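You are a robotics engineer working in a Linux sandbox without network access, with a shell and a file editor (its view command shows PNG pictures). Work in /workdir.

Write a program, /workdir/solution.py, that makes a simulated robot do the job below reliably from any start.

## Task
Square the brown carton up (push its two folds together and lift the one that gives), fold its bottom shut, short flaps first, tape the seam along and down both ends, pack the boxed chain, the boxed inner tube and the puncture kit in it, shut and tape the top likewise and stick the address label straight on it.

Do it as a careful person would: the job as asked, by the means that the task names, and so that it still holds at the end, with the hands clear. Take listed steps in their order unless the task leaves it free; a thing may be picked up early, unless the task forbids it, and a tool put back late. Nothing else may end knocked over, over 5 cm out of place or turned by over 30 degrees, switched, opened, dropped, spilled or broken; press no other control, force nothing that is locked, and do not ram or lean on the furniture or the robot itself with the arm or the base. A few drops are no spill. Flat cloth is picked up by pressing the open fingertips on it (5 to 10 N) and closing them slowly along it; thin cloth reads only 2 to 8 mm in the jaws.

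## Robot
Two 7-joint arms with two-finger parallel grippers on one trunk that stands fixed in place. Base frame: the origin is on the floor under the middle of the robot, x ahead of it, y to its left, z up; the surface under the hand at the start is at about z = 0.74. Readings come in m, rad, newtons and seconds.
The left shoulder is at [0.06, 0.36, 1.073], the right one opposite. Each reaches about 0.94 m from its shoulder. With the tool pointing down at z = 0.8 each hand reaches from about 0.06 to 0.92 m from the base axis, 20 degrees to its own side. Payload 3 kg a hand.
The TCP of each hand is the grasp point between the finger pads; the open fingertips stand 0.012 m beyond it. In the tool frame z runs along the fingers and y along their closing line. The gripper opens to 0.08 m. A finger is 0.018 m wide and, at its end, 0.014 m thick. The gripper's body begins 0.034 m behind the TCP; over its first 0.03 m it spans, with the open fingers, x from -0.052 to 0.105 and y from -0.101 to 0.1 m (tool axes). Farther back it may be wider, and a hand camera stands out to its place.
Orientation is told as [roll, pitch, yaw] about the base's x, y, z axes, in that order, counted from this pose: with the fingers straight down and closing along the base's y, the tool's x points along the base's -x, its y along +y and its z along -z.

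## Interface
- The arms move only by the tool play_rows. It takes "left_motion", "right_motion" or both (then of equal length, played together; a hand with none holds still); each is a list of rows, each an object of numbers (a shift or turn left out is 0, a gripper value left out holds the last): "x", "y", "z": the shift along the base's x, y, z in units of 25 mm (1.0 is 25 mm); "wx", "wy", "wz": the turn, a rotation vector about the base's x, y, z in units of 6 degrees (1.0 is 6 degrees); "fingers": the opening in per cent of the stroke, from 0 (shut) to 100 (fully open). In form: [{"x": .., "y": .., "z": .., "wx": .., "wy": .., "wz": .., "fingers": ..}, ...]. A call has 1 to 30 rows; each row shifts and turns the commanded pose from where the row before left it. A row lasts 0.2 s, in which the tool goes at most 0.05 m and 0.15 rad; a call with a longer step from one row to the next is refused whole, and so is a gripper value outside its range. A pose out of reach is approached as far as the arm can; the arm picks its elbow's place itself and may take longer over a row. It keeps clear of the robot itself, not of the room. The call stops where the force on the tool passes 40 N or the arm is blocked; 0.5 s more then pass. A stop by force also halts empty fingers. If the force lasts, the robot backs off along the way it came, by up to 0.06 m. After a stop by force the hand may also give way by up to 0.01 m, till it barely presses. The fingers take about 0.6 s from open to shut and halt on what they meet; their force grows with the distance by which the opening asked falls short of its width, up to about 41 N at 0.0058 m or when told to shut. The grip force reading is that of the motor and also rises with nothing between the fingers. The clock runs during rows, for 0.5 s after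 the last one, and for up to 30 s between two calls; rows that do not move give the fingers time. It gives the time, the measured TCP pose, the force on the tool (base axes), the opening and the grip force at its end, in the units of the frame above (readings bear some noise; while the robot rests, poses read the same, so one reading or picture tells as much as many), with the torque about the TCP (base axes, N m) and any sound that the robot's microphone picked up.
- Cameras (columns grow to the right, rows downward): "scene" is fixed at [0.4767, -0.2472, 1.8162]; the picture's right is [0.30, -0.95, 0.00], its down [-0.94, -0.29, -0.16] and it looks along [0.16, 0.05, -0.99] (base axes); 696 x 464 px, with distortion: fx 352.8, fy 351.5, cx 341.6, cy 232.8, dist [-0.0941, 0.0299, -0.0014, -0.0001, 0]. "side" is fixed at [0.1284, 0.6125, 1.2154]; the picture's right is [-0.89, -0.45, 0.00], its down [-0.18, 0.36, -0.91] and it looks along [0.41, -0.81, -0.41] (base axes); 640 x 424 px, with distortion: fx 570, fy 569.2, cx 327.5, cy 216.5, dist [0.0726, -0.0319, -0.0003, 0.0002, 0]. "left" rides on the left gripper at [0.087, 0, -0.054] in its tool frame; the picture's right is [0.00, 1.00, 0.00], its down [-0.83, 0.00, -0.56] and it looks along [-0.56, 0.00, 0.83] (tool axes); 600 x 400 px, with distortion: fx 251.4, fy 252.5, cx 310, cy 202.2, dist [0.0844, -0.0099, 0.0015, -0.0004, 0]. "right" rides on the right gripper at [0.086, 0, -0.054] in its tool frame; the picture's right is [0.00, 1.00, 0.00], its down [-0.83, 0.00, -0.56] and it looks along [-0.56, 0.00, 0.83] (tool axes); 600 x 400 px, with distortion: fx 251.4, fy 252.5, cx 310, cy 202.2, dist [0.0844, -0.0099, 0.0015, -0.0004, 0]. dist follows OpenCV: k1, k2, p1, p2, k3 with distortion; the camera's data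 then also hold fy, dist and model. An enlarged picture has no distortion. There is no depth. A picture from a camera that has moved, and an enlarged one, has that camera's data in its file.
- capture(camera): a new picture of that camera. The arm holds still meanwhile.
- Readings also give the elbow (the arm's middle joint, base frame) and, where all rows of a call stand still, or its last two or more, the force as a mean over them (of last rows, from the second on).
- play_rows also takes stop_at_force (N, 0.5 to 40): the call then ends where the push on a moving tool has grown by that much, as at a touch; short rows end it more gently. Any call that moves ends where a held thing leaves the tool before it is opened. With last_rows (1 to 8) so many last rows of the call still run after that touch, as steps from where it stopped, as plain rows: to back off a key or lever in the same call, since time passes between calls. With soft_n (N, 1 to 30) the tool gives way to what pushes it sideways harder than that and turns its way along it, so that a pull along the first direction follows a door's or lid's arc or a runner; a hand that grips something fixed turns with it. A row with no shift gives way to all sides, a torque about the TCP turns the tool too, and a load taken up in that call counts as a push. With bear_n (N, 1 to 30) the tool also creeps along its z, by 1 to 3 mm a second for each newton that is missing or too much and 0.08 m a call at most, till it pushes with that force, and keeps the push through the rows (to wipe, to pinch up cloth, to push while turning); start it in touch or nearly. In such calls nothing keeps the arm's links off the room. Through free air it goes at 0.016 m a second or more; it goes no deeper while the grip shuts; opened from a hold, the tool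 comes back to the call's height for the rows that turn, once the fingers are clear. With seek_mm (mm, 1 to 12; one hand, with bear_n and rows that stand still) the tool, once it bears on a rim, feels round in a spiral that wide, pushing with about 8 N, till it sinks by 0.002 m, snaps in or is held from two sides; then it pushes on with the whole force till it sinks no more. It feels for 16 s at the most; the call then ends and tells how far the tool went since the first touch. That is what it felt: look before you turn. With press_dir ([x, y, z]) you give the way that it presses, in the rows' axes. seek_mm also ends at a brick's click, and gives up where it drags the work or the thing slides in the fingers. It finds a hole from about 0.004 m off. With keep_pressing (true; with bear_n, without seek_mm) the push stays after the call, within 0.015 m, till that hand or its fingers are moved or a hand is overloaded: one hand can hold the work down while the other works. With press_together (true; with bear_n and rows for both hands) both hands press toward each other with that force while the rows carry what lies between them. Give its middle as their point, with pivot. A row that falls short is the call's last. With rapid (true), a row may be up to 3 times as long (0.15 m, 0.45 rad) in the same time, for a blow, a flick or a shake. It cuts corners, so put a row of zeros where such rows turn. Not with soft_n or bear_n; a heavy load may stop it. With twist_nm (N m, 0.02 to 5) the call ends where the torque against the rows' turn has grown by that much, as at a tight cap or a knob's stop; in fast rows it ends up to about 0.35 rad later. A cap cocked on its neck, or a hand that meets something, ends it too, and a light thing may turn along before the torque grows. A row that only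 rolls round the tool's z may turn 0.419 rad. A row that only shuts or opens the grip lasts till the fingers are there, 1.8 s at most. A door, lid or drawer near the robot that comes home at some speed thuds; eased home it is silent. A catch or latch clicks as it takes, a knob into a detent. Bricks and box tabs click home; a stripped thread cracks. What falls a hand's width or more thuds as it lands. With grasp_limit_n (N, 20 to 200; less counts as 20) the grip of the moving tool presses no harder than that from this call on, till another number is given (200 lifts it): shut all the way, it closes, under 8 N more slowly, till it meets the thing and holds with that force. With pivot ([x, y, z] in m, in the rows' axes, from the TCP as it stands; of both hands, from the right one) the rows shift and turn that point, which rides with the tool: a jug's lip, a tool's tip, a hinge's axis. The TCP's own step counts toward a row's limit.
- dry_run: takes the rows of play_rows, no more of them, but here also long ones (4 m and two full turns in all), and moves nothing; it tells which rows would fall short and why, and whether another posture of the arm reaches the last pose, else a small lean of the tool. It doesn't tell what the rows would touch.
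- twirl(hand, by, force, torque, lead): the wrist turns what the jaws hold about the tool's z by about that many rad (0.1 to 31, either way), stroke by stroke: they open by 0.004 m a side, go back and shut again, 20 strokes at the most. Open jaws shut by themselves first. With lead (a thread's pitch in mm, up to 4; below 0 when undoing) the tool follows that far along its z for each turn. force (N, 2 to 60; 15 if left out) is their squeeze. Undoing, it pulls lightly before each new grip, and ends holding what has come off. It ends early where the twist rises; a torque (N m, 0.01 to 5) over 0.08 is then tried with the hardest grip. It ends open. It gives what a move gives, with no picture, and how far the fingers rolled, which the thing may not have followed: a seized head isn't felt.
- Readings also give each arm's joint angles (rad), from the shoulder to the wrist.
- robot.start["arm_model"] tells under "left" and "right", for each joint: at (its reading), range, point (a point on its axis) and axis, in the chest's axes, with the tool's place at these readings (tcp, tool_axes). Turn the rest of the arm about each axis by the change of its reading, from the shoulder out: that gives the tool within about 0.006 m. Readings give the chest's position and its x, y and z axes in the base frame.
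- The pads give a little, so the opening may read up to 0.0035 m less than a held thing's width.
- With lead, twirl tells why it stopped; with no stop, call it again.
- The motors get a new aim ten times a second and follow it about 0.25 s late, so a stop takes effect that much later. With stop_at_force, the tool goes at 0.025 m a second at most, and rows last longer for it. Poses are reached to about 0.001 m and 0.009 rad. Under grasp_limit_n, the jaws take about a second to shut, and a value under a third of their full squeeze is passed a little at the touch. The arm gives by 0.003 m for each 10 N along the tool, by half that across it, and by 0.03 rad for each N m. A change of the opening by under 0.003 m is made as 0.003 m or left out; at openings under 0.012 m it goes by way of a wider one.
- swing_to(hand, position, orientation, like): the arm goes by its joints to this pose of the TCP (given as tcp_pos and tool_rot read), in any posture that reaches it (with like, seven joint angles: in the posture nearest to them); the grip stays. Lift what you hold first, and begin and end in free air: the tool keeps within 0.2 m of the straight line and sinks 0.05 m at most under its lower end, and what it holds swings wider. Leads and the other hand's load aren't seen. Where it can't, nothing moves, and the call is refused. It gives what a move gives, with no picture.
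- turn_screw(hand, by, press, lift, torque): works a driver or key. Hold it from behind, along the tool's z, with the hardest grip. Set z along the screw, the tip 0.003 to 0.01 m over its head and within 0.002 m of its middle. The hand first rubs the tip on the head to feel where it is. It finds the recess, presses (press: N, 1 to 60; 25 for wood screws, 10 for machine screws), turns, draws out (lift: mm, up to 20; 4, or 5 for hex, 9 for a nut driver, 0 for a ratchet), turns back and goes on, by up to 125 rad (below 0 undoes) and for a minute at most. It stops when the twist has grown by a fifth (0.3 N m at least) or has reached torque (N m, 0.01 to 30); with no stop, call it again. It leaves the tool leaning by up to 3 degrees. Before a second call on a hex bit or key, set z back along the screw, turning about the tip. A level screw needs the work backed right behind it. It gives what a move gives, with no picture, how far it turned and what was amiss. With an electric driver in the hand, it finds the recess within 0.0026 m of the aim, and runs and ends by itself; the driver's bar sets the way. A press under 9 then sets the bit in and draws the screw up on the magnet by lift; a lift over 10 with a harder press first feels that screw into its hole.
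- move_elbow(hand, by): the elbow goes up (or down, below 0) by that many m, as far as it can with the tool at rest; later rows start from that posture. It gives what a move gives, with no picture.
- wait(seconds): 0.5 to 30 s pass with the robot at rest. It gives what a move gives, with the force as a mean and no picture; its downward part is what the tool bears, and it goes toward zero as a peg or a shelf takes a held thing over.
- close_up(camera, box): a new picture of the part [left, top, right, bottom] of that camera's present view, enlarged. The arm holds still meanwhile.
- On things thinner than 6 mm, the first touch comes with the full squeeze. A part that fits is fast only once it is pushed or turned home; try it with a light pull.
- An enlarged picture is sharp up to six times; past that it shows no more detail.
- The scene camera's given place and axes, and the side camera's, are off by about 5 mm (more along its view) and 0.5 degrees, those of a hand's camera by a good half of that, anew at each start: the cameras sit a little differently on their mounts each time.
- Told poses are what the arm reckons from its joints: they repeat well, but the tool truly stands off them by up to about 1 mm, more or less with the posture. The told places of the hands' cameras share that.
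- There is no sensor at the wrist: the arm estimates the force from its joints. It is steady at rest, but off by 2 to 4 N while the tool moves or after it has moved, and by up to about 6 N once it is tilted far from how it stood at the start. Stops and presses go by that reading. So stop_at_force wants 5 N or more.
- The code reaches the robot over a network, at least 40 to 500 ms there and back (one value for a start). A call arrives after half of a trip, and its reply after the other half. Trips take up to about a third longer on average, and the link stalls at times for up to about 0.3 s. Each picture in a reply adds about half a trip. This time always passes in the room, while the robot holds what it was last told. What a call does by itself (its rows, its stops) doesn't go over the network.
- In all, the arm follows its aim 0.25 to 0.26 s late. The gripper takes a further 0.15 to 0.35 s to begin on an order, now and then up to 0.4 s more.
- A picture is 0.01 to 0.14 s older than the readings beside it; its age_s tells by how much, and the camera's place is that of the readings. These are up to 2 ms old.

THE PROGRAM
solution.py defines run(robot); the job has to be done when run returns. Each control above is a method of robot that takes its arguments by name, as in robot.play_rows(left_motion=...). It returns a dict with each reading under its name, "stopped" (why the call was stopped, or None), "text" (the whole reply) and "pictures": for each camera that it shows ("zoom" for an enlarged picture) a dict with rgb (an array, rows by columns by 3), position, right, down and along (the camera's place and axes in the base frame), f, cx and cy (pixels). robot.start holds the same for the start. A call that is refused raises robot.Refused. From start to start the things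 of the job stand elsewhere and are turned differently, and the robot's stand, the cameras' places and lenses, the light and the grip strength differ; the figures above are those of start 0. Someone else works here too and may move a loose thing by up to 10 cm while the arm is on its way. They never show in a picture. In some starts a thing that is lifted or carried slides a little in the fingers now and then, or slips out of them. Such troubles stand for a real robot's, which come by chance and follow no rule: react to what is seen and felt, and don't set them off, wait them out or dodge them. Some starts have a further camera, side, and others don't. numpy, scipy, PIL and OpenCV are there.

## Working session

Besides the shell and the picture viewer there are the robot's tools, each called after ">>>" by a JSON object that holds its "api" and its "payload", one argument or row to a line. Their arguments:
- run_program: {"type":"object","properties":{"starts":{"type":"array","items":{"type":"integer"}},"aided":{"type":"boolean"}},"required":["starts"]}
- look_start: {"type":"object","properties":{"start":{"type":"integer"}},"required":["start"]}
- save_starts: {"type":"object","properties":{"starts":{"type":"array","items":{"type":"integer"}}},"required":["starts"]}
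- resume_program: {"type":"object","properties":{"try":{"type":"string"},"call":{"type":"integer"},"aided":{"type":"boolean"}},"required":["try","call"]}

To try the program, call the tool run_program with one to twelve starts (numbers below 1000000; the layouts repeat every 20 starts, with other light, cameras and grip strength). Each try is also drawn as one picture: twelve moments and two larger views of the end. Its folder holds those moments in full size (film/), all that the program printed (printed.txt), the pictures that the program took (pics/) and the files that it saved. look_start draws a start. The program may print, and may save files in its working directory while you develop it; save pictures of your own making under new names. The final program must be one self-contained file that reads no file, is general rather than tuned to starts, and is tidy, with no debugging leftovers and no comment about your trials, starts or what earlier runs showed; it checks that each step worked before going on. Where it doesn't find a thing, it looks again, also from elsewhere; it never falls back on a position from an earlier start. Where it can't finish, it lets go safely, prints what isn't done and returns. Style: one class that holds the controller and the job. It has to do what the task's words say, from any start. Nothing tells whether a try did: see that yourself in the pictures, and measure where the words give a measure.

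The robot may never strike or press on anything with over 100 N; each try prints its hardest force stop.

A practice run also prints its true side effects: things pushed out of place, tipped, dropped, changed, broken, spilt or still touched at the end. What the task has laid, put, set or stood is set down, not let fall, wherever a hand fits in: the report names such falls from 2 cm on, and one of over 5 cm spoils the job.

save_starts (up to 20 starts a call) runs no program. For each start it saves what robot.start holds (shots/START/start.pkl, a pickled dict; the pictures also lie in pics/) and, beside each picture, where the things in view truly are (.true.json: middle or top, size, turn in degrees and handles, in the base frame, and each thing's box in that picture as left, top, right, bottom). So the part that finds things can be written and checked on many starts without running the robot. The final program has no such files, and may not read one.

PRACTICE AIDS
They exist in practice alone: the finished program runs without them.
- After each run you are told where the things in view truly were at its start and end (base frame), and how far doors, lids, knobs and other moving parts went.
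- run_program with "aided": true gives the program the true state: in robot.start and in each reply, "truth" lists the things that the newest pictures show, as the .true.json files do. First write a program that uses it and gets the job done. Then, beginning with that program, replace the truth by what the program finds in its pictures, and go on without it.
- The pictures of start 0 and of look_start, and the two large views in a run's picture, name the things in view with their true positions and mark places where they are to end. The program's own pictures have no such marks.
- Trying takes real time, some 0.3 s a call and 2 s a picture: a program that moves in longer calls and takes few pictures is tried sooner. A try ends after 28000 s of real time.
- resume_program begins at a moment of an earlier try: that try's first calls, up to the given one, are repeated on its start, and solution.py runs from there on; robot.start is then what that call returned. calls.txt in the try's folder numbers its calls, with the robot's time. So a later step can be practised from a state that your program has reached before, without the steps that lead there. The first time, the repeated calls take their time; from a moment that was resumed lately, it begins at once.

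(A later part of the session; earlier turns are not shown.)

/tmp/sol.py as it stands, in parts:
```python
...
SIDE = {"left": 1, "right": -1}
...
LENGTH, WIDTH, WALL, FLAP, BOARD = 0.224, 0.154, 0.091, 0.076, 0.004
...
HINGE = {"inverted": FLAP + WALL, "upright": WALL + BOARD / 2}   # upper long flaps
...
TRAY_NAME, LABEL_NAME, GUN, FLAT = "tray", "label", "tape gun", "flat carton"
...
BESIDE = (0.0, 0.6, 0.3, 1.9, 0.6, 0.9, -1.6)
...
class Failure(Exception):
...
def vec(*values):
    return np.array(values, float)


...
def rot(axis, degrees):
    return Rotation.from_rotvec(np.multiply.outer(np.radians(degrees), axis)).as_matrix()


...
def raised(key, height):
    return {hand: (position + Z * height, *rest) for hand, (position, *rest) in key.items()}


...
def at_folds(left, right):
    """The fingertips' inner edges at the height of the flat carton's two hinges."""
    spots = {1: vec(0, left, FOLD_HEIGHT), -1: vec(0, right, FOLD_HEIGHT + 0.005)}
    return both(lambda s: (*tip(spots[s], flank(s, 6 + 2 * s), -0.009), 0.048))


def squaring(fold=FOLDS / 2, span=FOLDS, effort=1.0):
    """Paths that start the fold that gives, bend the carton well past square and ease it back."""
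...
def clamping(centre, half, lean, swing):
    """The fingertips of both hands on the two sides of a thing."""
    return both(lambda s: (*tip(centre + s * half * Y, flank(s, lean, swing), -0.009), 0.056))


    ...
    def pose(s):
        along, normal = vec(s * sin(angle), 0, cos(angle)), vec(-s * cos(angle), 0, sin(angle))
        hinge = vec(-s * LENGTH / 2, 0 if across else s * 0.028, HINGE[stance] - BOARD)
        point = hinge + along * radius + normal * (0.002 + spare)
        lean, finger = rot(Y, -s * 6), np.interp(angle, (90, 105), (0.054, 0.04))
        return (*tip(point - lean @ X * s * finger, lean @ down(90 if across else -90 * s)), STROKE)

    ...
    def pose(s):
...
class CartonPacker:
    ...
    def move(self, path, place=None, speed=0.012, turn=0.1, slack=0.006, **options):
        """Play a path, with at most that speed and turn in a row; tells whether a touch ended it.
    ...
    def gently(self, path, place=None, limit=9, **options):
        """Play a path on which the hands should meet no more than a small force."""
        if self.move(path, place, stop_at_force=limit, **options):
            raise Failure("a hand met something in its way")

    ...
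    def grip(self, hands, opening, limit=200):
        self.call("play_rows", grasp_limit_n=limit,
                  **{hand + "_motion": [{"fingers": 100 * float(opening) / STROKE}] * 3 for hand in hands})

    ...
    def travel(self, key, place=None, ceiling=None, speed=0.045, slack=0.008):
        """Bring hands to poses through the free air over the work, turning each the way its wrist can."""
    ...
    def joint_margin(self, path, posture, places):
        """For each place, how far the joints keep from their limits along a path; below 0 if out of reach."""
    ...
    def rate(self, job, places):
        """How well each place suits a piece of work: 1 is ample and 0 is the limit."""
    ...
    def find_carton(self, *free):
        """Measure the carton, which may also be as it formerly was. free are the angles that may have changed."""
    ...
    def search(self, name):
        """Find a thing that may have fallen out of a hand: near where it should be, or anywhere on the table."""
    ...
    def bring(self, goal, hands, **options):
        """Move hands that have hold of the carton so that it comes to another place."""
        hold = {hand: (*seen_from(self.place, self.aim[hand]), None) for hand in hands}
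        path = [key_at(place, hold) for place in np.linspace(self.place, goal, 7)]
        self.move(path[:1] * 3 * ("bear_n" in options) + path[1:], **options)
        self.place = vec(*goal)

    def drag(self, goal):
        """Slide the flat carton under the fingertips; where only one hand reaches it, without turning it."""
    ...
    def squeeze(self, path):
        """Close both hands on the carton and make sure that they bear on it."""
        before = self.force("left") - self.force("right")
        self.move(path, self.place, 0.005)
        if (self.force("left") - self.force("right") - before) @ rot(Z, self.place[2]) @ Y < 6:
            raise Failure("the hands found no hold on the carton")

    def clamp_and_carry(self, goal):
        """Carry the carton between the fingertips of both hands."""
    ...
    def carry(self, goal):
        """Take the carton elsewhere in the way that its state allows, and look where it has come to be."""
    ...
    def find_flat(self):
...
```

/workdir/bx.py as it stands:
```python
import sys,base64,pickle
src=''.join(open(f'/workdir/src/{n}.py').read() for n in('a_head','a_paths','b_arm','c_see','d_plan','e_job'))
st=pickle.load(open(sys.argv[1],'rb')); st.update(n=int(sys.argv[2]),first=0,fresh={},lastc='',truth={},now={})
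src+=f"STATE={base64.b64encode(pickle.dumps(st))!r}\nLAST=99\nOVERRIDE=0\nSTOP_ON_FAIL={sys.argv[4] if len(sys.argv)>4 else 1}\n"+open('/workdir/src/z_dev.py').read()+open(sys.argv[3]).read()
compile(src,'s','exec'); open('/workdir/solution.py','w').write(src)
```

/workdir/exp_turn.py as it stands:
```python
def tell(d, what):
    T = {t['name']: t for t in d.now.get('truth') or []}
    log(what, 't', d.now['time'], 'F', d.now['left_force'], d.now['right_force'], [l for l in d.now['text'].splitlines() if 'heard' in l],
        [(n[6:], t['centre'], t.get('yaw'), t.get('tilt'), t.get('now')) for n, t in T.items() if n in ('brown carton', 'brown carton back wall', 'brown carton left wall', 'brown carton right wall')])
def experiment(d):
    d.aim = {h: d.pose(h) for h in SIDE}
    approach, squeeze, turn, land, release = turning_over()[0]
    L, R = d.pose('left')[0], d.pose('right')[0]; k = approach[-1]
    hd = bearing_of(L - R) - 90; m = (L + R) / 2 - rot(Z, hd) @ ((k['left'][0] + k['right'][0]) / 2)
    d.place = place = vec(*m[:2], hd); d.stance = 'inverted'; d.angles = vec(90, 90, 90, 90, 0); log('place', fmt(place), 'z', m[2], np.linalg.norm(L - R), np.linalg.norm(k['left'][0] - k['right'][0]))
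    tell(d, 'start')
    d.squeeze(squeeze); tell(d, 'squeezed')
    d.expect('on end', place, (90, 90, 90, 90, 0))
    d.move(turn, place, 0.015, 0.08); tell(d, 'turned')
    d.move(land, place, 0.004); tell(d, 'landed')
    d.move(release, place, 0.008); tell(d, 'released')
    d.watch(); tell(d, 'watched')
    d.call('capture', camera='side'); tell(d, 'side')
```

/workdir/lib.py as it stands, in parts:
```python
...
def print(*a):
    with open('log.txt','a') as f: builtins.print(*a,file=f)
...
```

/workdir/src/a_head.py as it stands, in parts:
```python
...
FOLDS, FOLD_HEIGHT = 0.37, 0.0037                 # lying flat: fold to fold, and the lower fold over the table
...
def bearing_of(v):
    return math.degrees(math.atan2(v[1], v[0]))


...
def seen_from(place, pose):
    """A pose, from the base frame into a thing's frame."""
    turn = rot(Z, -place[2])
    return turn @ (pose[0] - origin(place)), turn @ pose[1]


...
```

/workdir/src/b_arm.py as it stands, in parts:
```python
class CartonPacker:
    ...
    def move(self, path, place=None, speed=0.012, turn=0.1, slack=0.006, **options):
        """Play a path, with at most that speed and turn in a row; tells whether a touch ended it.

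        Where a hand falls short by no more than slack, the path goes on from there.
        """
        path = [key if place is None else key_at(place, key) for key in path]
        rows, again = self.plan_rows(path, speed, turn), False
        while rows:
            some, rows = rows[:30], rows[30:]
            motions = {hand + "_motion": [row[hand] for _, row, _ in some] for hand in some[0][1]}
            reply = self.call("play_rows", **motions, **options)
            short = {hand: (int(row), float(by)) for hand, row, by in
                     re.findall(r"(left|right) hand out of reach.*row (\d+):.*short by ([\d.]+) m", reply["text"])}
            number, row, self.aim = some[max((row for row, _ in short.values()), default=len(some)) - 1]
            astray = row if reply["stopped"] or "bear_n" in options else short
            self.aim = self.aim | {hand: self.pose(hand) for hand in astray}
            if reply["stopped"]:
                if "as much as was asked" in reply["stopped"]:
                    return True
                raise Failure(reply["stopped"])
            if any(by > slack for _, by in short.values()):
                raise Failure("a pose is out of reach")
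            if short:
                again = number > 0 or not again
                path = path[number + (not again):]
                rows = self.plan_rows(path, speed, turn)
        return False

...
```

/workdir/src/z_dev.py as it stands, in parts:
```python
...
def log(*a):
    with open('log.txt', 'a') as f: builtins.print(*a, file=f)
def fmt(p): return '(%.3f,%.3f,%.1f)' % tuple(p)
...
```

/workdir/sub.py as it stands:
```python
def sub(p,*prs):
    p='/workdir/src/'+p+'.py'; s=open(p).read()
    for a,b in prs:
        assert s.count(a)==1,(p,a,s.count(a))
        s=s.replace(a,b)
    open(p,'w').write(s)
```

```bash
cd /workdir && python3 - <<'E'
s=open('exp_turn.py').read()
i=s.index("    d.squeeze(squeeze)")
s=s[:i]+'''    def var(path, extra, op, lift=0):
        return [{h: (p - Y * SIDE[h] * extra + Z * lift, a, op[h == 'right']) for h, (p, a, _) in k.items()} for k in path]
    def rel(i):
        T = {t['name']: t for t in d.now.get('truth') or []}
        try:
            l, r = (vec(*T[f'brown carton {n} wall']['centre']) for n in ('left', 'right')); m = (d.pose('left')[0] + d.pose('right')[0]) / 2
            yl, yr = (d.pose(h)[1][:, 1] for h in SIDE); n = rot(Z, place[2]) @ Y
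            log(i, 'rel', np.round(((l + r) / 2 - m) * 1000), 'angle', round(math.degrees(math.atan2((l - r)[2], (l - r)[0])), 1), d.now['left_force'][1], d.now['right_force'][1], 'toe', round(math.degrees(yl @ n + yr @ n), 2), T['brown carton left wall']['now'])
        except KeyError: tell(d, str(i))
    for extra, op in ((0.003, (.056, .02)), (0.003, (.056, .056)), (0, (.056, .02)), (0, (.056, .056))):
        log('VARIANT', extra, op)
        d.move(var(approach[-1:], 0, op), place); d.grip(['right'], op[1])
        d.move(var(squeeze, extra, op), place, 0.005); rel('sq')
        t = var(turn, extra, op, 0.03)
        for i, part in ((4, t[:5]), (5, t[5:6]), (6, t[6:7]), (7, t[7:8]), (9, t[8:])):
            d.move(part, place, 0.015, 0.08); rel(i)
        d.move(t[::-1], place, 0.015, 0.08); rel('back')
        d.move(var(squeeze, extra, op), place, 0.006)
        d.move(var(approach[-1:], 0, op), place, 0.008); rel('free')
'''
open('exp_turn4.py','w').write(s)
E
python3 bx.py /tmp/st313.pkl 145 exp_turn4.py
```

```text
(no output)
```

>>> {"api": "resume_program", "payload": {
  "try": "086_start313",
  "call": 145,
  "aided": true
}}

```text
start 313: the program ran to its end; ended at 453 s after 44 calls; force stops 0; side effects: none; picture: runs/091_start313/film.png
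truly, at the start (base frame, m): brown carton middle [0.564, -0.147, 0.742], turned -89.0 degrees; boxed chain middle [0.539, 0.123, 0.757], turned -9.0 degrees; brown carton inside top [0.524, -0.148, 0.818], turned -89.0 degrees; boxed inner tube middle [0.551, 0.202, 0.766], turned -9.0 degrees; puncture kit middle [0.527, 0.044, 0.756], turned -9.0 degrees; address label middle [0.774, -0.429, 0.815], turned -81.0 degrees; brown carton back wall middle [0.567, -0.297, 0.751], turned to 178.0 degrees (shut 90.0, open 0.0); brown carton back top flap middle [0.65, -0.295, 0.751], turned to 0.0 degrees (shut 90.0, open 0.0); brown carton right wall middle [0.567, -0.332, 0.744], turned to 2.0 degrees (shut 90.0, open 0.0); brown carton right top flap middle [0.647, -0.33, 0.744], turned to -0.0 degrees (shut 90.0, open 0.0); order tray middle [0.539, 0.123, 0.747], turned -99.0 degrees; brown carton back bottom flap middle [0.483, -0.298, 0.751], turned to 0.0 degrees (shut 90.0, open 0.0); brown carton right bottom flap middle [0.487, -0.333, 0.744], turned to -0.0 degrees (shut 90.0, open 0.0); label feeder middle [0.8, -0.425, 0.777], turned -81.0 degrees; folded orange t-shirt middle [0.81, 0.207, 0.771], turned -89.0 degrees; brown carton front top flap middle [0.647, -0.145, 0.742], turned to 0.0 degrees (shut 90.0, open 0.0)
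truly, at the end (base frame, m): brown carton middle [0.516, -0.031, 0.861], turned 177.0 degrees; boxed chain middle [0.539, 0.123, 0.757], turned -9.0 degrees; brown carton inside top [0.512, -0.108, 0.901], turned 177.0 degrees; boxed inner tube middle [0.551, 0.202, 0.766], turned -9.0 degrees; puncture kit middle [0.527, 0.044, 0.756], turned -9.0 degrees; address label middle [0.774, -0.429, 0.815], turned -81.0 degrees; brown carton left wall middle [0.62, -0.114, 0.861], turned to 87.4 degrees (shut 90.0, open 0.0); brown carton left bottom flap middle [0.582, -0.11, 0.903], turned to 89.8 degrees (shut 90.0, open 0.0); brown carton back wall middle [0.501, -0.184, 0.861], turned to 92.6 degrees (shut 90.0, open 0.0); brown carton left top flap middle [0.62, -0.114, 0.782], turned to 1.0 degrees (shut 90.0, open 0.0); brown carton front bottom flap middle [0.514, -0.069, 0.907], turned to 90.1 degrees (shut 90.0, open 0.0); brown carton front top flap middle [0.516, -0.031, 0.778], turned to 0.7 degrees (shut 90.0, open 0.0); brown carton back bottom flap middle [0.503, -0.146, 0.907], turned to 89.7 degrees (shut 90.0, open 0.0); brown carton back top flap middle [0.501, -0.184, 0.778], turned to 0.1 degrees (shut 90.0, open 0.0); order tray middle [0.539, 0.123, 0.747], turned -99.0 degrees; brown carton right bottom flap middle [0.435, -0.105, 0.903], turned to 90.0 degrees (shut 90.0, open 0.0)
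truly, parts that move: brown carton back wall turns from 90 (shut) to 0 (open) degrees: 178 at the start, 92.6 to 178 on the way, 92.6 at the end; brown carton back top flap turns from 90 (shut) to 0 (open) degrees: 0 at the start, 0 to 1 on the way, 0.1 at the end; brown carton right wall turns from 90 (shut) to 0 (open) degrees: 2 at the start, 2 to 87.4 on the way, 87.4 at the end; brown carton right top flap turns from 90 (shut) to 0 (open) degrees: -0 at the start, -0 to -0 on the way, -0 at the end; brown carton back bottom flap turns from 90 (shut) to 0 (open) degrees: 0 at the start, 0 to 90.2 on the way, 89.7 at the end; brown carton right bottom flap turns from 90 (shut) to 0 (open) degrees: -0 at the start, -0 to 91.1 on the way, 90 at the end; brown carton front top flap turns from 90 (shut) to 0 (open) degrees: 0 at the start, 0 to 3.4 on the way, 0.7 at the end; brown carton front bottom flap turns from 90 (shut) to 0 (open) degrees: 90.3 at the start, 90.1 to 90.3 on the way, 90.1 at the end
```

```bash
cd /workdir; tail -n +3 runs/091_start313/log.txt | cut -c1-230
```

```text
VARIANT 0.003 (0.056, 0.02)
sq rel [-3.  1. -2.] angle 0.0 12.7 -16.7 toe 0.34 87.4
4 rel [-1.  1. -4.] angle 39.7 12.3 -14.1 toe 0.44 87.4
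5 rel [-1.  0. -4.] angle 49.7 13.2 -15.4 toe 0.33 87.4
6 rel [ 0. -0. -5.] angle 59.7 12.8 -13.9 toe 0.59 87.4
7 rel [ 1.  1. -4.] angle 69.6 14.2 -13.9 toe 0.4 87.4
9 rel [ 3. -0. -4.] angle 89.5 13.7 -13.8 toe 0.56 87.4
back rel [-4.  0. -2.] angle -0.5 12.8 -14.6 toe 0.45 87.4
free rel [-3.  1. -3.] angle 0.0 -0.5 -2.0 toe 0.17 87.4
VARIANT 0.003 (0.056, 0.056)
sq rel [-2.  0. -3.] angle 0.0 13.6 -15.4 toe 0.27 87.4
4 rel [-1. -0. -4.] angle 39.9 13.0 -14.7 toe 0.09 87.4
5 rel [-0. -0. -4.] angle 49.7 13.7 -14.1 toe 0.08 87.4
6 rel [ 1.  0. -4.] angle 59.3 13.5 -14.0 toe 0.13 87.4
7 rel [ 2. -0. -4.] angle 69.3 13.2 -14.5 toe 0.19 87.4
9 rel [ 3.  0. -3.] angle 89.0 13.3 -15.3 toe 0.21 87.4
back rel [-4.  0. -3.] angle -1.8 13.7 -16.4 toe 0.11 87.4
free rel [-4.  0. -3.] angle 0.0 -0.7 0.0 toe -0.06 87.4
VARIANT 0 (0.056, 0.02)
sq rel [-3.  0. -2.] angle 0.0 6.9 -10.6 toe 0.24 87.4
4 rel [-1.  0. -4.] angle 39.9 6.6 -8.0 toe 0.18 87.4
5 rel [-1. -0. -6.] angle 45.7 6.6 -8.1 toe 0.27 87.4
6 rel [ 0. -0. -9.] angle 50.4 8.0 -7.6 toe 0.42 87.4
7 rel [  1.   0. -10.] angle 58.4 7.0 -6.6 toe 0.48 87.4
9 rel [  5.  -0. -10.] angle 77.6 8.2 -9.5 toe 0.46 87.4
back rel [-10.   0.  -6.] angle -13.7 6.6 -10.2 toe 0.19 87.4
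free rel [-10.  -1.  -2.] angle 0.0 -0.1 -0.6 toe 0.09 87.4
VARIANT 0 (0.056, 0.056)
sq rel [-10.   0.  -2.] angle 0.0 7.3 -9.4 toe 0.17 87.4
4 rel [-5. -0. -9.] angle 38.8 6.3 -7.6 toe 0.15 87.4
5 rel [ -3.  -1. -10.] angle 48.6 6.8 -7.8 toe 0.03 87.4
6 rel [ -3.  -0. -13.] angle 54.3 6.5 -7.2 toe 0.03 87.4
7 rel [ -1.  -1. -21.] angle 51.9 8.5 -9.1 toe 0.04 87.4
9 rel [  3.  -1. -20.] angle 73.6 6.3 -7.2 toe 0.16 87.4
back rel [-30.   0.  -2.] angle -33.1 8.1 -8.8 toe 0.11 87.4
free t 452.8 F [2.0, -0.9, -0.6] [0.1, -1.8, 1.3] [] [('carton', [0.516, -0.031, 0.861], 177.0, 90, None), ('carton left wall', [0.62, -0.114, 0.861], None, None, 87.4), ('carton back wall', [0.501, -0.184, 0.861], None, None, 92.
END call 189 t453 real 165
```

```bash
cd /workdir && cat > tum.py <<'E'
import glob,re,numpy as np
R={}
for f in sorted(glob.glob('runs/0[678]*/trace.txt')):
    L=[l for l in open(f)]
    for i,l in enumerate(L):
        if ' squeeze tumble ' in l and i+3<len(L):
            step=L[i+1].split()[4]
            def g(l):
                m=re.search(r"'rton', \[(.*?)\], (.*?), (.*?)\)",l); F=[np.array(eval(x)) for x in re.findall(r' F(\[.*?\])',l)]
                return (np.array(eval(m[1])),float(m[2]),float(m[3]),F) if m and len(F)==2 else None
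            a,b,c,d=(g(x) for x in L[i:i+4])
            if None in (a,b,c,d): continue
            R.setdefault(step,[]).append((f[5:17],(a[3][0][1]-a[3][1][1])/2,(b[3][0][1]-b[3][1][1])/2,(b[0][2]-d[0][2])*1000,(c[0][2]-d[0][2])*1000,np.linalg.norm(c[0]-d[0])*1000,max(np.linalg.norm(x) for x in d[3])))
for k,v in R.items():
    A=np.array([x[1:] for x in v]); print(k,len(v),'cols: Fsq Fturn zturn zland moveatrelease Frelease'); print(np.round(np.percentile(A,[0,5,50,95,100],axis=0),1))
    for x in v:
        if x[3]<6 or x[5]>8 or x[6]>7: print('  ',x[0],np.round(x[1:],1))
E
python3 tum.py; sed 's/play_rows/p/; s/capture/c/; s/ s / /' runs/086_start310/calls.txt | awk '{printf "%s%s ", ($1%10==0? "|"$1":"int($2):""), substr($3,1,1)}' | tr -d ' ' | fold -w 200
```

```text
stand_up 51 cols: Fsq Fturn zturn zland moveatrelease Frelease
[[ 5.9  5.8  7.   0.   0.   1.7]
 [ 6.3  6.6  8.   0.   0.   1.9]
 [ 8.8  8.3 10.   0.   0.   3.5]
 [10.2 10.9 11.   1.   1.7  6.8]
 [11.2 11.3 12.   1.   3.  16.4]]
   062_start18/ [ 8.4 11.2  9.   0.   0.   7.6]
   081_start210 [ 8.2  8.2  7.   0.   0.  16.4]
turn_onto_end 54 cols: Fsq Fturn zturn zland moveatrelease Frelease
[[  5.6   3.8   0.    0.    0.    1. ]
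 [  6.2   4.5   5.6   0.    0.6   1.8]
 [  8.5   7.3  12.    2.    2.8   3.1]
 [ 11.7   9.2  17.7   6.    6.2   5.2]
 [ 13.   11.7  40.   41.  137.4   6. ]]
   061_start13/ [7.  4.4 1.  0.  1.4 2.3]
   072_start36/ [6.8 4.4 0.  0.  1.  4.2]
   081_start210 [  5.6   4.5  40.   41.  137.4   3. ]
   081_start214 [8.6 5.6 1.  0.  0.  4.1]
turn_upright 51 cols: Fsq Fturn zturn zland moveatrelease Frelease
[[ 6.2  4.1  0.   0.   0.   1.2]
 [ 7.4  4.9  0.   0.   0.   1.6]
 [ 9.9  6.6 11.   0.   1.   2.8]
 [11.9  9.1 13.   0.5  1.6  4.9]
 [13.4 10.  14.   1.   2.2  5.3]]
   061_start13/ [7.4 5.  0.  0.  1.  1.9]
   061_start7/t [8.8 6.8 3.  0.  1.4 2.8]
   062_start1/t [8.8 6.2 0.  0.  1.  2.7]
   072_start27/ [7.8 4.1 0.  0.  1.  3. ]
   083_start300 [9.2 6.9 0.  0.  0.  1.9]
ppccppccp|10:13pccppccppp|20:51cpcppppppp|30:73pppccppppp|40:99pccppppppc|50:119cppccppppp|60:141ppppccppcc|70:156pppppppppc|80:174cppccppppp|90:201wpppspspcc|100:226ppsppppppp|110:251pspccpppwp|120:2
88ppccpppppp|130:321ppppccpppp|140:350wpppccpppp|150:376ppcpcppppp|160:394cppppcpppp|170:417pppppppppp|180:448ppppppppcc|190:472ppccpppcpp|200:494pppppppspc|210:513cppppppppp|220:540ccpppwpppc|230:568
cpppcpcppp|240:594pppppppppp|250:613pppppccppp|260:631cpcppppppp|270:651ppppccpppp|280:686ppppppccpp|290:704pcpcpppppp|300:722pppppccppp|310:750wpppccpppp|320:774pppwpppccp|330:806pppppcpcpp|340:827pp
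pmcppppc|350:846pppppppppp|360:877pppppppppp|370:902ppspccppcc|380:920pppcppcspp|390:939pppppppspp|400:966ccppppppcc|410:991pp
```

View /workdir/runs/086_start310/film.png

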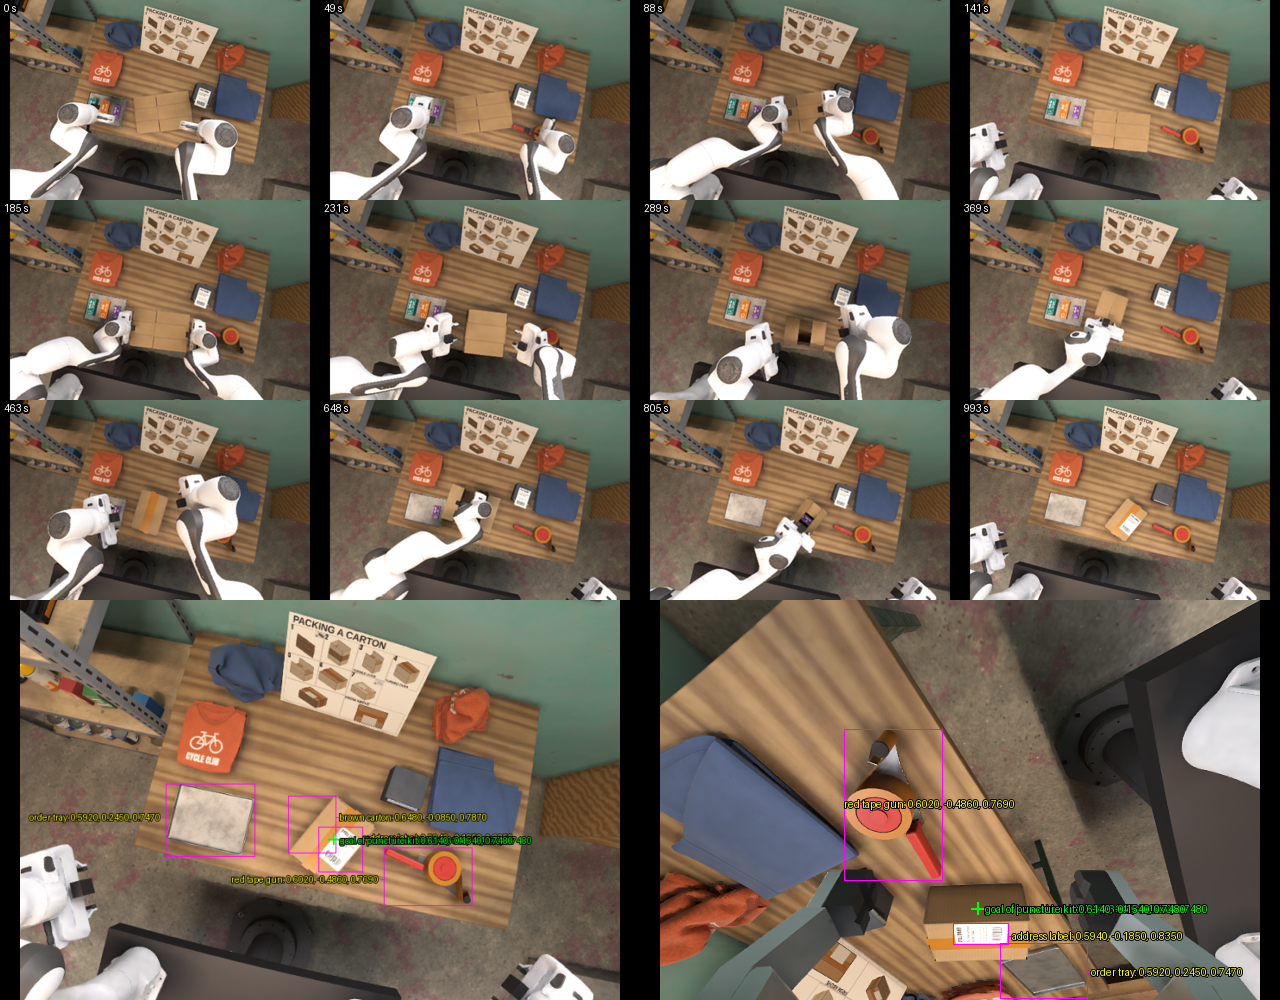

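```bash
cd /workdir && python3 - <<'E'
from sub import sub
sub('a_paths',("def tumbling(size, grip, lean, swing, by, shift=0.0):","def tumbling(size, grip, lean, swing, by, squeeze, shift=0.0):"),
("""[key(0, 0, -0.004)],
            [key(a, 0.012, -0.004) for a in np.linspace(0, by, 10)], [key(by, 0, -0.004)], [key(by, 0, 0.022)])""",
"""[key(0, 0, -squeeze)],
            [key(a, 0.012, -squeeze) for a in np.linspace(0, by, 10)], [key(by, 0, -squeeze)], [key(by, 0, 0.022)])"""),
("45, swing, 90)","45, swing, 90, 0.0045)"),("41, -62, -90),","41, -62, -90, 0.0075),"),("41, -65, -90, 0.03))","41, -65, -90, 0.0075, 0.03))"),
('''def tumbling(''','''def carrying(stance, swing, spare, lift=0.0):
    """The fingertips of both hands on the long walls of the standing carton."""
    return clamping(Z * (HINGE[stance] - 0.02 + lift), (WIDTH + BOARD) / 2 + spare, 22, swing)


def tumbling('''))
sub('e_job',('''        """Carry the carton between the fingertips of both hands."""
        def key(spare, lift=0.0):
            return clamping(Z * (HINGE[self.stance] - 0.02 + lift), (WIDTH + BOARD) / 2 + spare, 22, -5)

        self.travel(key(0.02, 0.04), self.place)
        self.gently([key(0.02)], self.place)
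        self.squeeze([key(-0.005)])
        self.move([key(-0.005, 0.01)], self.place, 0.006)
        self.bring(goal, SIDE, speed=0.015, turn=0.06)
        self.move([key(-0.005), key(0.025)], self.place, 0.005)
''','''        """Carry the carton between the fingertips of both hands, if they can reach it; tells whether it did."""
        def margin(swing):
            path = [carrying(self.stance, swing, 0.02, 0.04), carrying(self.stance, swing, 0)]
            return min(0.3, *self.joint_margin(path, BESIDE, np.array([self.place, goal])))

        swing = max((-5, 3, 11, 19), key=margin)
        if margin(swing) < 0:
            return False
        key = functools.partial(carrying, self.stance, swing)
        self.travel(key(0.02, 0.04), self.place)
        self.gently([key(0.02)], self.place)
        self.squeeze([key(-0.006)])
        self.move([key(-0.006, 0.01)], self.place, 0.006)
        self.bring(goal, SIDE, speed=0.015, turn=0.06)
        self.move([key(-0.006), key(0.025)], self.place, 0.005)
        return True
'''),
('''        """Take the carton elsewhere in the way that its state allows, and look where it has come to be."""
        if self.stance == FLAT:
            self.drag(goal)
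            return self.find_flat()
''','''        """Take the carton elsewhere in the way that its state allows, and look at it; tells whether it could."""
        if self.stance == FLAT:
            self.drag(goal)
            self.find_flat()
            return True
'''),
('''        else:
            self.clamp_and_carry(goal)
        self.find_carton()
''','''        elif not self.clamp_and_carry(goal):
            return False
        self.find_carton()
        return True
'''),
('''            if self.rate(jobs[0], goal[None])[0] < rating + 0.2:
                break
            self.carry(goal)
''','''            if self.rate(jobs[0], goal[None])[0] < rating + 0.2 or not self.carry(goal):
                break
'''))
E
sed -n 28,95p runs/086_start310/calls.txt | sed 's/play_rows/p/; s/capture/c/; s/ s / /' | tr '\n' ';'; echo; grep -h -B3 -A3 "square.* retry" runs/0[678]*/log.txt | cut -c1-190 | head -40; grep -h "square_up" runs/0[78]*/trace.txt | grep -v travel | head -8 | cut -c1-260; ls runs/086_start310/pics | grep png | sed -n 12,34p | tr '\n' ' '
```

```text
28 65.4 p;29 66.7 p;30 73.4 p;31 74.3 p;32 75.4 p;33 75.6 c;34 75.9 c;35 87.9 p;36 89.4 p;37 90.7 p;38 96.8 p;39 98.6 p;40 99.7 p;41 99.9 c;42 100.2 c;43 111.0 p;44 112.5 p;45 113.8 p;46 116.3 p;47 118.1 p;48 119.2 p;49 119.4 c;50 119.7 c;51 124.3 p;52 125.6 p;53 125.8 c;54 126.1 c;55 130.1 p;56 131.2 p;57 133.7 p;58 136.0 p;59 137.5 p;60 141.0 p;61 142.1 p;62 145.2 p;63 146.3 p;64 146.5 c;65 146.8 c;66 151.1 p;67 152.4 p;68 152.6 c;69 152.9 c;70 156.6 p;71 157.7 p;72 160.1 p;73 162.6 p;74 163.8 p;75 167.4 p;76 168.5 p;77 172.3 p;78 174.2 p;79 174.4 c;80 174.7 c;81 179.6 p;82 180.8 p;83 181.1 c;84 181.3 c;85 184.9 p;86 186.0 p;87 188.4 p;88 195.1 p;89 196.6 p;90 201.3 wait;91 206.4 p;92 208.8 p;93 209.7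 p;94 212.8 swing_to;95 213.7 p;
26 t63/115 play_rows put_down square_up r p[ 0.442 -0.59   0.778] F[-1.1, 1.4, -3.5] g0.0219 q[-0.68  0.36  0.11  2.54 -0.18  0.24  1.13] bB0 bT0 bW178 rB-0 rT-0 rW2 [('rton', [0.511, -0.184, 0.742], -100.0, 0), (' gun', [0.46, -0.62, 0.779], -88.0, 3)]
27 t65/117 play_rows put_down square_up r p[ 0.442 -0.59   0.767] F[-1.4, 0.6, -2.4] g0.0219 q[-0.65  0.4   0.08  2.54 -0.2   0.21  1.14] bB0 bT0 bW178 rB-0 rT-0 rW2 [('rton', [0.511, -0.184, 0.742], -100.0, 0), (' gun', [0.46, -0.62, 0.769], -88.0, 0)]
28 t67/118 play_rows put_down square_up r p[ 0.442 -0.591  0.767] F[-1.7, 1.1, 0.8] g0.042 q[-0.67  0.4   0.09  2.53 -0.18  0.22  1.13] bB0 bT0 bW178 rB-0 rT-0 rW2 [('rton', [0.511, -0.184, 0.742], -100.0, 0), (' gun', [0.46, -0.62, 0.769], -88.0, 0)]
32 t0/125 capture find_flat square_up bB0 bT0 bW178 fT-0 lB0 lT0 lW2 rB-0 rT-0 rW2 [('rton', [0.511, -0.184, 0.742], -100.0, 0)]
33 t0/126 capture find_flat square_up bB0 bT0 bW178 fT-0 lB0 lT0 lW2 rB-0 rT-0 rW2 [('rton', [0.511, -0.184, 0.742], -100.0, 0)]
38 t87/162 play_rows gently square_up l p[ 0.532 -0.058  0.754] F[-0.5, -1.5, 0.6] g0.0479 q[ 0.37  0.77  0.33  1.91 -0.23  0.44 -0.94] r p[ 0.46  -0.456  0.76 ] F[-1.8, 1.3, 2.1] g0.0479 q[-0.53  0.39  0.23  2.63 -0.12  0.14 -1.6 ] bB0 bT0 bW178 fB-0 lB0 lT0 
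39 t88/163 play_rows square_up f l p[ 0.531 -0.066  0.755] F[-0.4, 0.3, 0.9] g0.0479 q[ 0.38  0.78  0.33  1.89 -0.23  0.44 -0.92] r p[ 0.46  -0.456  0.76 ] F[-1.7, 1.5, 2.1] g0.0479 q[-0.53  0.39  0.23  2.63 -0.12  0.14 -1.6 ] bB0 bW178 fB0 fT-0 lB0 lT0 lW2 rB
40 t90/165 play_rows square_up f r p[ 0.462 -0.448  0.76 ] F[-2.8, 0.1, 1.0] g0.0479 q[-0.51  0.39  0.22  2.64 -0.12  0.14 -1.57] bB0 bT0 bW178 fB0 lB0 lT0 lW2 rB-0 rT-0 rW2 [('rton', [0.512, -0.182, 0.742], -100.0, 0)]
019_right.png 024_right.png 026_right.png 040_left.png 041_right.png 050_left.png 051_right.png 060_left.png 061_right.png 065_left.png 066_right.png 078_left.png 079_right.png 083_left.png 084_right.png 096_left.png 097_right.png 100_left.png 101_right.png 119_left.png 120_right.png 137_left.png 138_right.png 
```

```bash
cd /workdir && cat > exp_sq2.py <<'E'

def tell(d, what):
    T = {t['name']: t for t in d.now.get('truth') or []}
    tips = [np.round(seen_from(d.place, (d.pose(h)[0] + d.pose(h)[1] @ vec(-0.009, 0, 0.012), EYE))[0] * 1000, 1) for h in SIDE]
    log(what, 'F', d.now['left_force'], d.now['right_force'], *tips, [(n[13:], t.get('now') or (np.round(seen_from(d.place, (vec(*t['centre']), EYE))[0] * 1000, 1), t.get('yaw'), t.get('tilt'))) for n, t in T.items() if n in ('brown carton', 'brown carton left wall')])
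def experiment(d):
    d.aim = {h: d.pose(h) for h in SIDE}; fold = FOLDS / 2
    k = at_folds(fold - 0.001, -fold - 0.007)['left']; p, ax = d.pose('left')
    hd = bearing_of(ax @ k[1].T @ X); m = p - rot(Z, hd) @ k[0]; d.place = vec(*m[:2], hd); d.stance = FLAT; log(fmt(d.place), m[2], d.now['left_joint angles'], d.now['right_joint angles'])
    tell(d, 'start')
    poses = (seen_from(d.place, d.pose(hand)) for hand in SIDE)
    left, right = ((position + axes @ vec(-0.009, 0, 0.012))[1] for position, axes in poses); log('span', left - right, FOLDS)
    start, bend, ease = squaring(left, left - right, 1)
    for i, k in enumerate(start):
        try: d.move([k], d.place, 0.01, 0.06)
        finally: tell(d, i)
E
python3 bx.py /tmp/st313.pkl 57 exp_sq2.py; grep -h "square_up f" runs/0[78]*/trace.txt | awk '{print}' | sed 's/ q\[[^]]*\]//g; s/ g0[.0-9]*//g' | cut -c1-150 | sed -n 1,8p; grep -n "FOLD_HEIGHT\|^FOLDS" src/a_head.py
```

```text
39 t88/163 play_rows square_up f l p[ 0.531 -0.066  0.755] F[-0.4, 0.3, 0.9] r p[ 0.46  -0.456  0.76 ] F[-1.7, 1.5, 2.1] bB0 bW178 fB0 fT-0 lB0 lT0 lW
40 t90/165 play_rows square_up f r p[ 0.462 -0.448  0.76 ] F[-2.8, 0.1, 1.0] bB0 bT0 bW178 fB0 lB0 lT0 lW2 rB-0 rT-0 rW2 [('rton', [0.512, -0.182, 0.7
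41 t97/174 play_rows square_up f l p[ 0.516 -0.152  0.886] F[-0.8, 0.4, -2.3] r p[ 0.475 -0.371  0.902] F[-3.4, -1.8, -0.3] bB0 bT0 bW60 fB0 lB0 lT0 l
42 t98/177 play_rows square_up f l p[ 0.514 -0.165  0.908] F[0.0, 2.4, -2.4] r p[ 0.48  -0.347  0.904] F[-2.1, -2.2, 0.3] bB0 bT0 bW45 fB0 lB0 lT0 lW1
43 t103/182 wait square_up f bB0 bT0 bW45 fB0 lB0 lT0 lW135 rB-0 rT-0 rW135 [('rton', [0.499, -0.253, 0.823], -100.0, 48)]
44 t108/187 play_rows square_up f l p[ 0.52  -0.131  0.803] F[-1.2, -1.1, -2.6] r p[ 0.462 -0.45   0.902] F[-0.5, 2.2, 0.3] bB0 bW97 fB-0 fT-0 lB0 lT0
26 t57/150 play_rows square_up f l p[0.53  0.044 0.754] F[-0.1, 1.1, -0.1] r p[ 0.501 -0.351  0.76 ] F[0.9, 0.4, 1.5] bB0 bW178 fB0 fT0 lB0 lT0 lW2 rB
27 t59/152 play_rows square_up f r p[ 0.502 -0.342  0.76 ] F[0.0, -1.0, 1.0] bB0 bT0 bW178 fB0 lB0 lT0 lW2 rB-0 rT-0 rW2 [('rton', [0.522, -0.074, 0.7
30:FOLDS, FOLD_HEIGHT = 0.37, 0.0037                 # lying flat: fold to fold, and the lower fold over the table
```

>>> {"api": "resume_program", "payload": {
  "try": "086_start310",
  "call": 57,
  "aided": true
}}

```text
start 310: the program ran to its end; ended at 139 s after 6 calls; force stops 1, the hardest at 40 N; side effects: none; picture: runs/092_start310/film.png
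truly, at the start (base frame, m): brown carton middle [0.633, -0.06, 0.742], turned -70.0 degrees; boxed chain middle [0.592, 0.245, 0.757], turned 1.0 degrees; brown carton inside top [0.596, -0.074, 0.819], turned -70.0 degrees; boxed inner tube middle [0.591, 0.325, 0.766], turned 1.0 degrees; puncture kit middle [0.594, 0.165, 0.756], turned 1.0 degrees; address label middle [0.797, -0.349, 0.815], turned -97.0 degrees; order tray middle [0.592, 0.245, 0.747], turned -89.0 degrees; brown carton back bottom flap middle [0.605, -0.23, 0.751], turned to 0.3 degrees (shut 90.0, open 0.0); brown carton right bottom flap middle [0.621, -0.262, 0.744], turned to -0.0 degrees (shut 90.0, open 0.0); brown carton back wall middle [0.684, -0.202, 0.751], turned to 178.0 degrees (shut 90.0, open 0.0); brown carton right wall middle [0.696, -0.235, 0.744], turned to 2.0 degrees (shut 90.0, open 0.0); brown carton left wall middle [0.621, -0.027, 0.749], turned to 2.0 degrees (shut 90.0, open 0.0); brown carton left top flap middle [0.697, 0.0, 0.749], turned to 0.0 degrees (shut 90.0, open 0.0); brown carton left bottom flap middle [0.546, -0.055, 0.749], turned to 0.0 degrees (shut 90.0, open 0.0); red tape gun middle [0.602, -0.484, 0.769], turned -102.0 degrees; label feeder middle [0.823, -0.352, 0.777], turned -97.0 degrees
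truly, at the end (base frame, m): brown carton middle [0.533, -0.066, 0.742], turned -83.0 degrees; boxed chain middle [0.592, 0.245, 0.757], turned 1.0 degrees; brown carton inside top [0.494, -0.071, 0.818], turned -83.0 degrees; boxed inner tube middle [0.591, 0.325, 0.766], turned 1.0 degrees; puncture kit middle [0.594, 0.165, 0.756], turned 1.0 degrees; address label middle [0.797, -0.349, 0.815], turned -97.0 degrees; brown carton left wall middle [0.529, -0.031, 0.748], turned to 2.0 degrees (shut 90.0, open 0.0); brown carton right wall middle [0.554, -0.25, 0.744], turned to 2.0 degrees (shut 90.0, open 0.0); brown carton left bottom flap middle [0.45, -0.04, 0.748], turned to 0.0 degrees (shut 90.0, open 0.0); brown carton left top flap middle [0.609, -0.022, 0.748], turned to 0.0 degrees (shut 90.0, open 0.0); brown carton right top flap middle [0.634, -0.241, 0.744], turned to -0.0 degrees (shut 90.0, open 0.0); brown carton back wall middle [0.55, -0.215, 0.751], turned to 178.0 degrees (shut 90.0, open 0.0); brown carton right bottom flap middle [0.475, -0.259, 0.744], turned to -0.0 degrees (shut 90.0, open 0.0); brown carton front bottom flap middle [0.45, -0.076, 0.742], turned to 0.1 degrees (shut 90.0, open 0.0); brown carton back top flap middle [0.634, -0.205, 0.751], turned to 0.0 degrees (shut 90.0, open 0.0); brown carton front top flap middle [0.617, -0.057, 0.742], turned to 0.0 degrees (shut 90.0, open 0.0)
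truly, parts that move: brown carton back bottom flap turns from 90 (shut) to 0 (open) degrees: 0.3 at the start, 0.3 to 0.4 on the way, 0.4 at the end; brown carton right bottom flap turns from 90 (shut) to 0 (open) degrees: -0 at the start, -0 to -0 on the way, -0 at the end; brown carton back wall turns from 90 (shut) to 0 (open) degrees: 178 at the start, 170 to 178 on the way, 178 at the end; brown carton right wall turns from 90 (shut) to 0 (open) degrees: 2 at the start, 2 to 10 on the way, 2 at the end; brown carton left wall turns from 90 (shut) to 0 (open) degrees: 2 at the start, 2 to 10 on the way, 2 at the end; brown carton left top flap turns from 90 (shut) to 0 (open) degrees: 0 at the start, 0 to 0 on the way, 0 at the end; brown carton left bottom flap turns from 90 (shut) to 0 (open) degrees: 0 at the start, 0 to 0 on the way, 0 at the end; brown carton front top flap turns from 90 (shut) to 0 (open) degrees: 0 at the start, 0 to 0 on the way, 0 at the end
```

```bash
cd /workdir; cut -c1-260 runs/092_start310/log.txt
```

```text
(0.542,-0.145,6.7) 0.7394693410837417 [0.223, 0.632, 0.309, 2.203, -0.279, 0.262, -0.719] [-0.55, 0.59, 0.489, 2.306, -0.576, 0.374, -1.269]
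start F [0.6, 0.2, -1.5] [0.1, -2.6, -0.1] [  0.  184.1   3.1] [  -1.3 -184.8    8.6] [('', (array([ 0.3, 74.7,  2. ]), -84.0, 0)), ('left wall', 2.0)]
span 0.3688326458943785 0.37
0 F [-0.5, 10.8, -1.1] [1.7, -12.7, -1.4] [  0.4 189.6   3.3] [   0.2 -179.3    8.8] [('', (array([ 0.9, 79.7,  2. ]), -83.0, 0)), ('left wall', 2.1)]
1 F [-2.1, 16.5, 1.6] [2.4, -18.3, -0.7] [  0.4 191.4   3. ] [   0.3 -176.9   14.2] [('', (array([ 0.1, 81.8,  2. ]), -83.0, 0)), ('left wall', 4.2)]
2 F [-2.2, 19.2, 1.9] [2.7, -20.2, -0.2] [  0.5 192.4   2.8] [   0.6 -175.6   19.1] [('', (array([ 1.3, 83.7,  2. ]), -83.0, 0)), ('left wall', 6.0)]
3 F [-2.3, 19.7, 2.2] [3.0, -20.6, 1.5] [  0.5 192.5   2.8] [   0.6 -174.6   24.6] [('', (array([ 1.3, 83.7,  2. ]), -83.0, 0)), ('left wall', 8.1)]
4 F [-2.8, 16.2, 0.9] [1.4, -14.7, 1.3] [  0.5 191.3   3.1] [   0.5 -175.1   29.4] [('', (array([ 1.1, 81.7,  2. ]), -83.0, 0)), ('left wall', 10.0)]
   stop call 63 experiment: stopped in row 2 (left hand): the force on the tool passed its limit at 40 N (the readings are from after the stop); the commanded
5 F [0.6, 0.2, 0.4] [-0.6, -0.9, -0.4] [  0.4 189.1   3.5] [   0.2 -175.6   35.8] [('', (array([-0.1, 79.8,  2. ]), -83.0, 0)), ('left wall', 2.0)]
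Traceback (most recent call last):
  File "solution.py", line 1919, in run
    try: experiment(d) if 'experiment' in globals() else d.run()
         ~~~~~~~~~~^^^
  File "solution.py", line 1937, in experiment
    try: d.move([k], d.place, 0.01, 0.06)
         ~~~~~~^^^^^^^^^^^^^^^^^^^^^^^^^^
  File "solution.py", line 622, in move
    raise Failure(reply["stopped"])
<run_path>.Failure: stopped in row 2 (left hand): the force on the tool passed its limit at 40 N (the readings are from after the stop); the commanded pose is now the measured one

END call 63 t139 real 12
```

```bash
cd /workdir && python3 - <<'E'
s=open('exp_sq2.py').read()
i=s.index("    start, bend, ease = squaring")
s=s[:i]+'''    home = {h: (*seen_from(d.place, d.aim[h]), None) for h in SIDE}
    for dz, eff, lean in ((0.001, 1, 0), (0, 1, 0), (0.002, 1, 0), (0, 1.4, 0), (-0.0007, 1, 0), (0.001, 1, 0)):
        start, bend, ease = squaring(left, left - right, eff)
        start = [k | raised({'left': k['left']}, dz) for k in start]
        log('VARIANT', dz, eff)
        d.move([home | raised({'left': home['left']}, dz)], d.place, 0.004)
        try:
            d.move(start, d.place, 0.01, 0.06); tell(d, 'up')
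            d.move(start[::-1], d.place, 0.01, 0.06)
        except Failure: tell(d, 'failed')
        d.move([home], d.place, 0.004)
'''
open('exp_sq3.py','w').write(s)
E
python3 bx.py /tmp/st313.pkl 57 exp_sq3.py
```

```text
(no output)
```

>>> {"api": "resume_program", "payload": {
  "try": "086_start310",
  "call": 57,
  "aided": true
}}

```text
start 310: the program ran to its end; ended at 180 s after 24 calls; force stops 0; side effects: parcel is still touched; parcel right is still touched; picture: runs/093_start310/film.png
truly, at the start (base frame, m): brown carton middle [0.633, -0.06, 0.742], turned -70.0 degrees; boxed chain middle [0.592, 0.245, 0.757], turned 1.0 degrees; brown carton inside top [0.596, -0.074, 0.819], turned -70.0 degrees; boxed inner tube middle [0.591, 0.325, 0.766], turned 1.0 degrees; puncture kit middle [0.594, 0.165, 0.756], turned 1.0 degrees; address label middle [0.797, -0.349, 0.815], turned -97.0 degrees; order tray middle [0.592, 0.245, 0.747], turned -89.0 degrees; brown carton back bottom flap middle [0.605, -0.23, 0.751], turned to 0.3 degrees (shut 90.0, open 0.0); brown carton right bottom flap middle [0.621, -0.262, 0.744], turned to -0.0 degrees (shut 90.0, open 0.0); brown carton back wall middle [0.684, -0.202, 0.751], turned to 178.0 degrees (shut 90.0, open 0.0); brown carton right wall middle [0.696, -0.235, 0.744], turned to 2.0 degrees (shut 90.0, open 0.0); brown carton left wall middle [0.621, -0.027, 0.749], turned to 2.0 degrees (shut 90.0, open 0.0); brown carton left top flap middle [0.697, 0.0, 0.749], turned to 0.0 degrees (shut 90.0, open 0.0); brown carton left bottom flap middle [0.546, -0.055, 0.749], turned to 0.0 degrees (shut 90.0, open 0.0); red tape gun middle [0.602, -0.484, 0.769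], turned -102.0 degrees; label feeder middle [0.823, -0.352, 0.777], turned -97.0 degrees
truly, at the end (base frame, m): brown carton middle [0.534, -0.071, 0.742], turned -83.0 degrees; boxed chain middle [0.592, 0.245, 0.757], turned 1.0 degrees; brown carton inside top [0.495, -0.075, 0.818], turned -83.0 degrees; boxed inner tube middle [0.591, 0.325, 0.766], turned 1.0 degrees; puncture kit middle [0.594, 0.165, 0.756], turned 1.0 degrees; address label middle [0.797, -0.349, 0.815], turned -97.0 degrees; brown carton left wall middle [0.53, -0.036, 0.749], turned to 2.3 degrees (shut 90.0, open 0.0); brown carton right wall middle [0.555, -0.255, 0.745], turned to 2.3 degrees (shut 90.0, open 0.0); brown carton left bottom flap middle [0.451, -0.045, 0.749], turned to 0.0 degrees (shut 90.0, open 0.0); brown carton right bottom flap middle [0.476, -0.264, 0.745], turned to 0.0 degrees (shut 90.0, open 0.0); brown carton left top flap middle [0.61, -0.027, 0.749], turned to 0.0 degrees (shut 90.0, open 0.0); brown carton right top flap middle [0.635, -0.246, 0.745], turned to -0.0 degrees (shut 90.0, open 0.0); brown carton back wall middle [0.551, -0.22, 0.752], turned to 177.7 degrees (shut 90.0, open 0.0); brown carton back bottom flap middle [0.468, -0.229, 0.751], turned to 0.4 degrees (shut 90.0, open 0.0); brown carton front bottom flap middle [0.451, -0.08, 0.742], turned to 0.1 degrees (shut 90.0, open 0.0); brown carton back top flap middle [0.634, -0.21, 0.752], turned to 0.0 degrees (shut 90.0, open 0.0)
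truly, parts that move: brown carton back bottom flap turns from 90 (shut) to 0 (open) degrees: 0.3 at the start, 0.3 to 0.4 on the way, 0.4 at the end; brown carton right bottom flap turns from 90 (shut) to 0 (open) degrees: -0 at the start, -0 to -0 on the way, 0 at the end; brown carton back wall turns from 90 (shut) to 0 (open) degrees: 178 at the start, 157 to 178 on the way, 177.7 at the end; brown carton right wall turns from 90 (shut) to 0 (open) degrees: 2 at the start, 2 to 23.1 on the way, 2.3 at the end; brown carton left wall turns from 90 (shut) to 0 (open) degrees: 2 at the start, 2 to 23.1 on the way, 2.3 at the end; brown carton left top flap turns from 90 (shut) to 0 (open) degrees: 0 at the start, 0 to 0 on the way, 0 at the end; brown carton left bottom flap turns from 90 (shut) to 0 (open) degrees: 0 at the start, 0 to 0 on the way, 0 at the end; brown carton right top flap turns from 90 (shut) to 0 (open) degrees: 0 at the start, 0 to 0 on the way, -0 at the end
```

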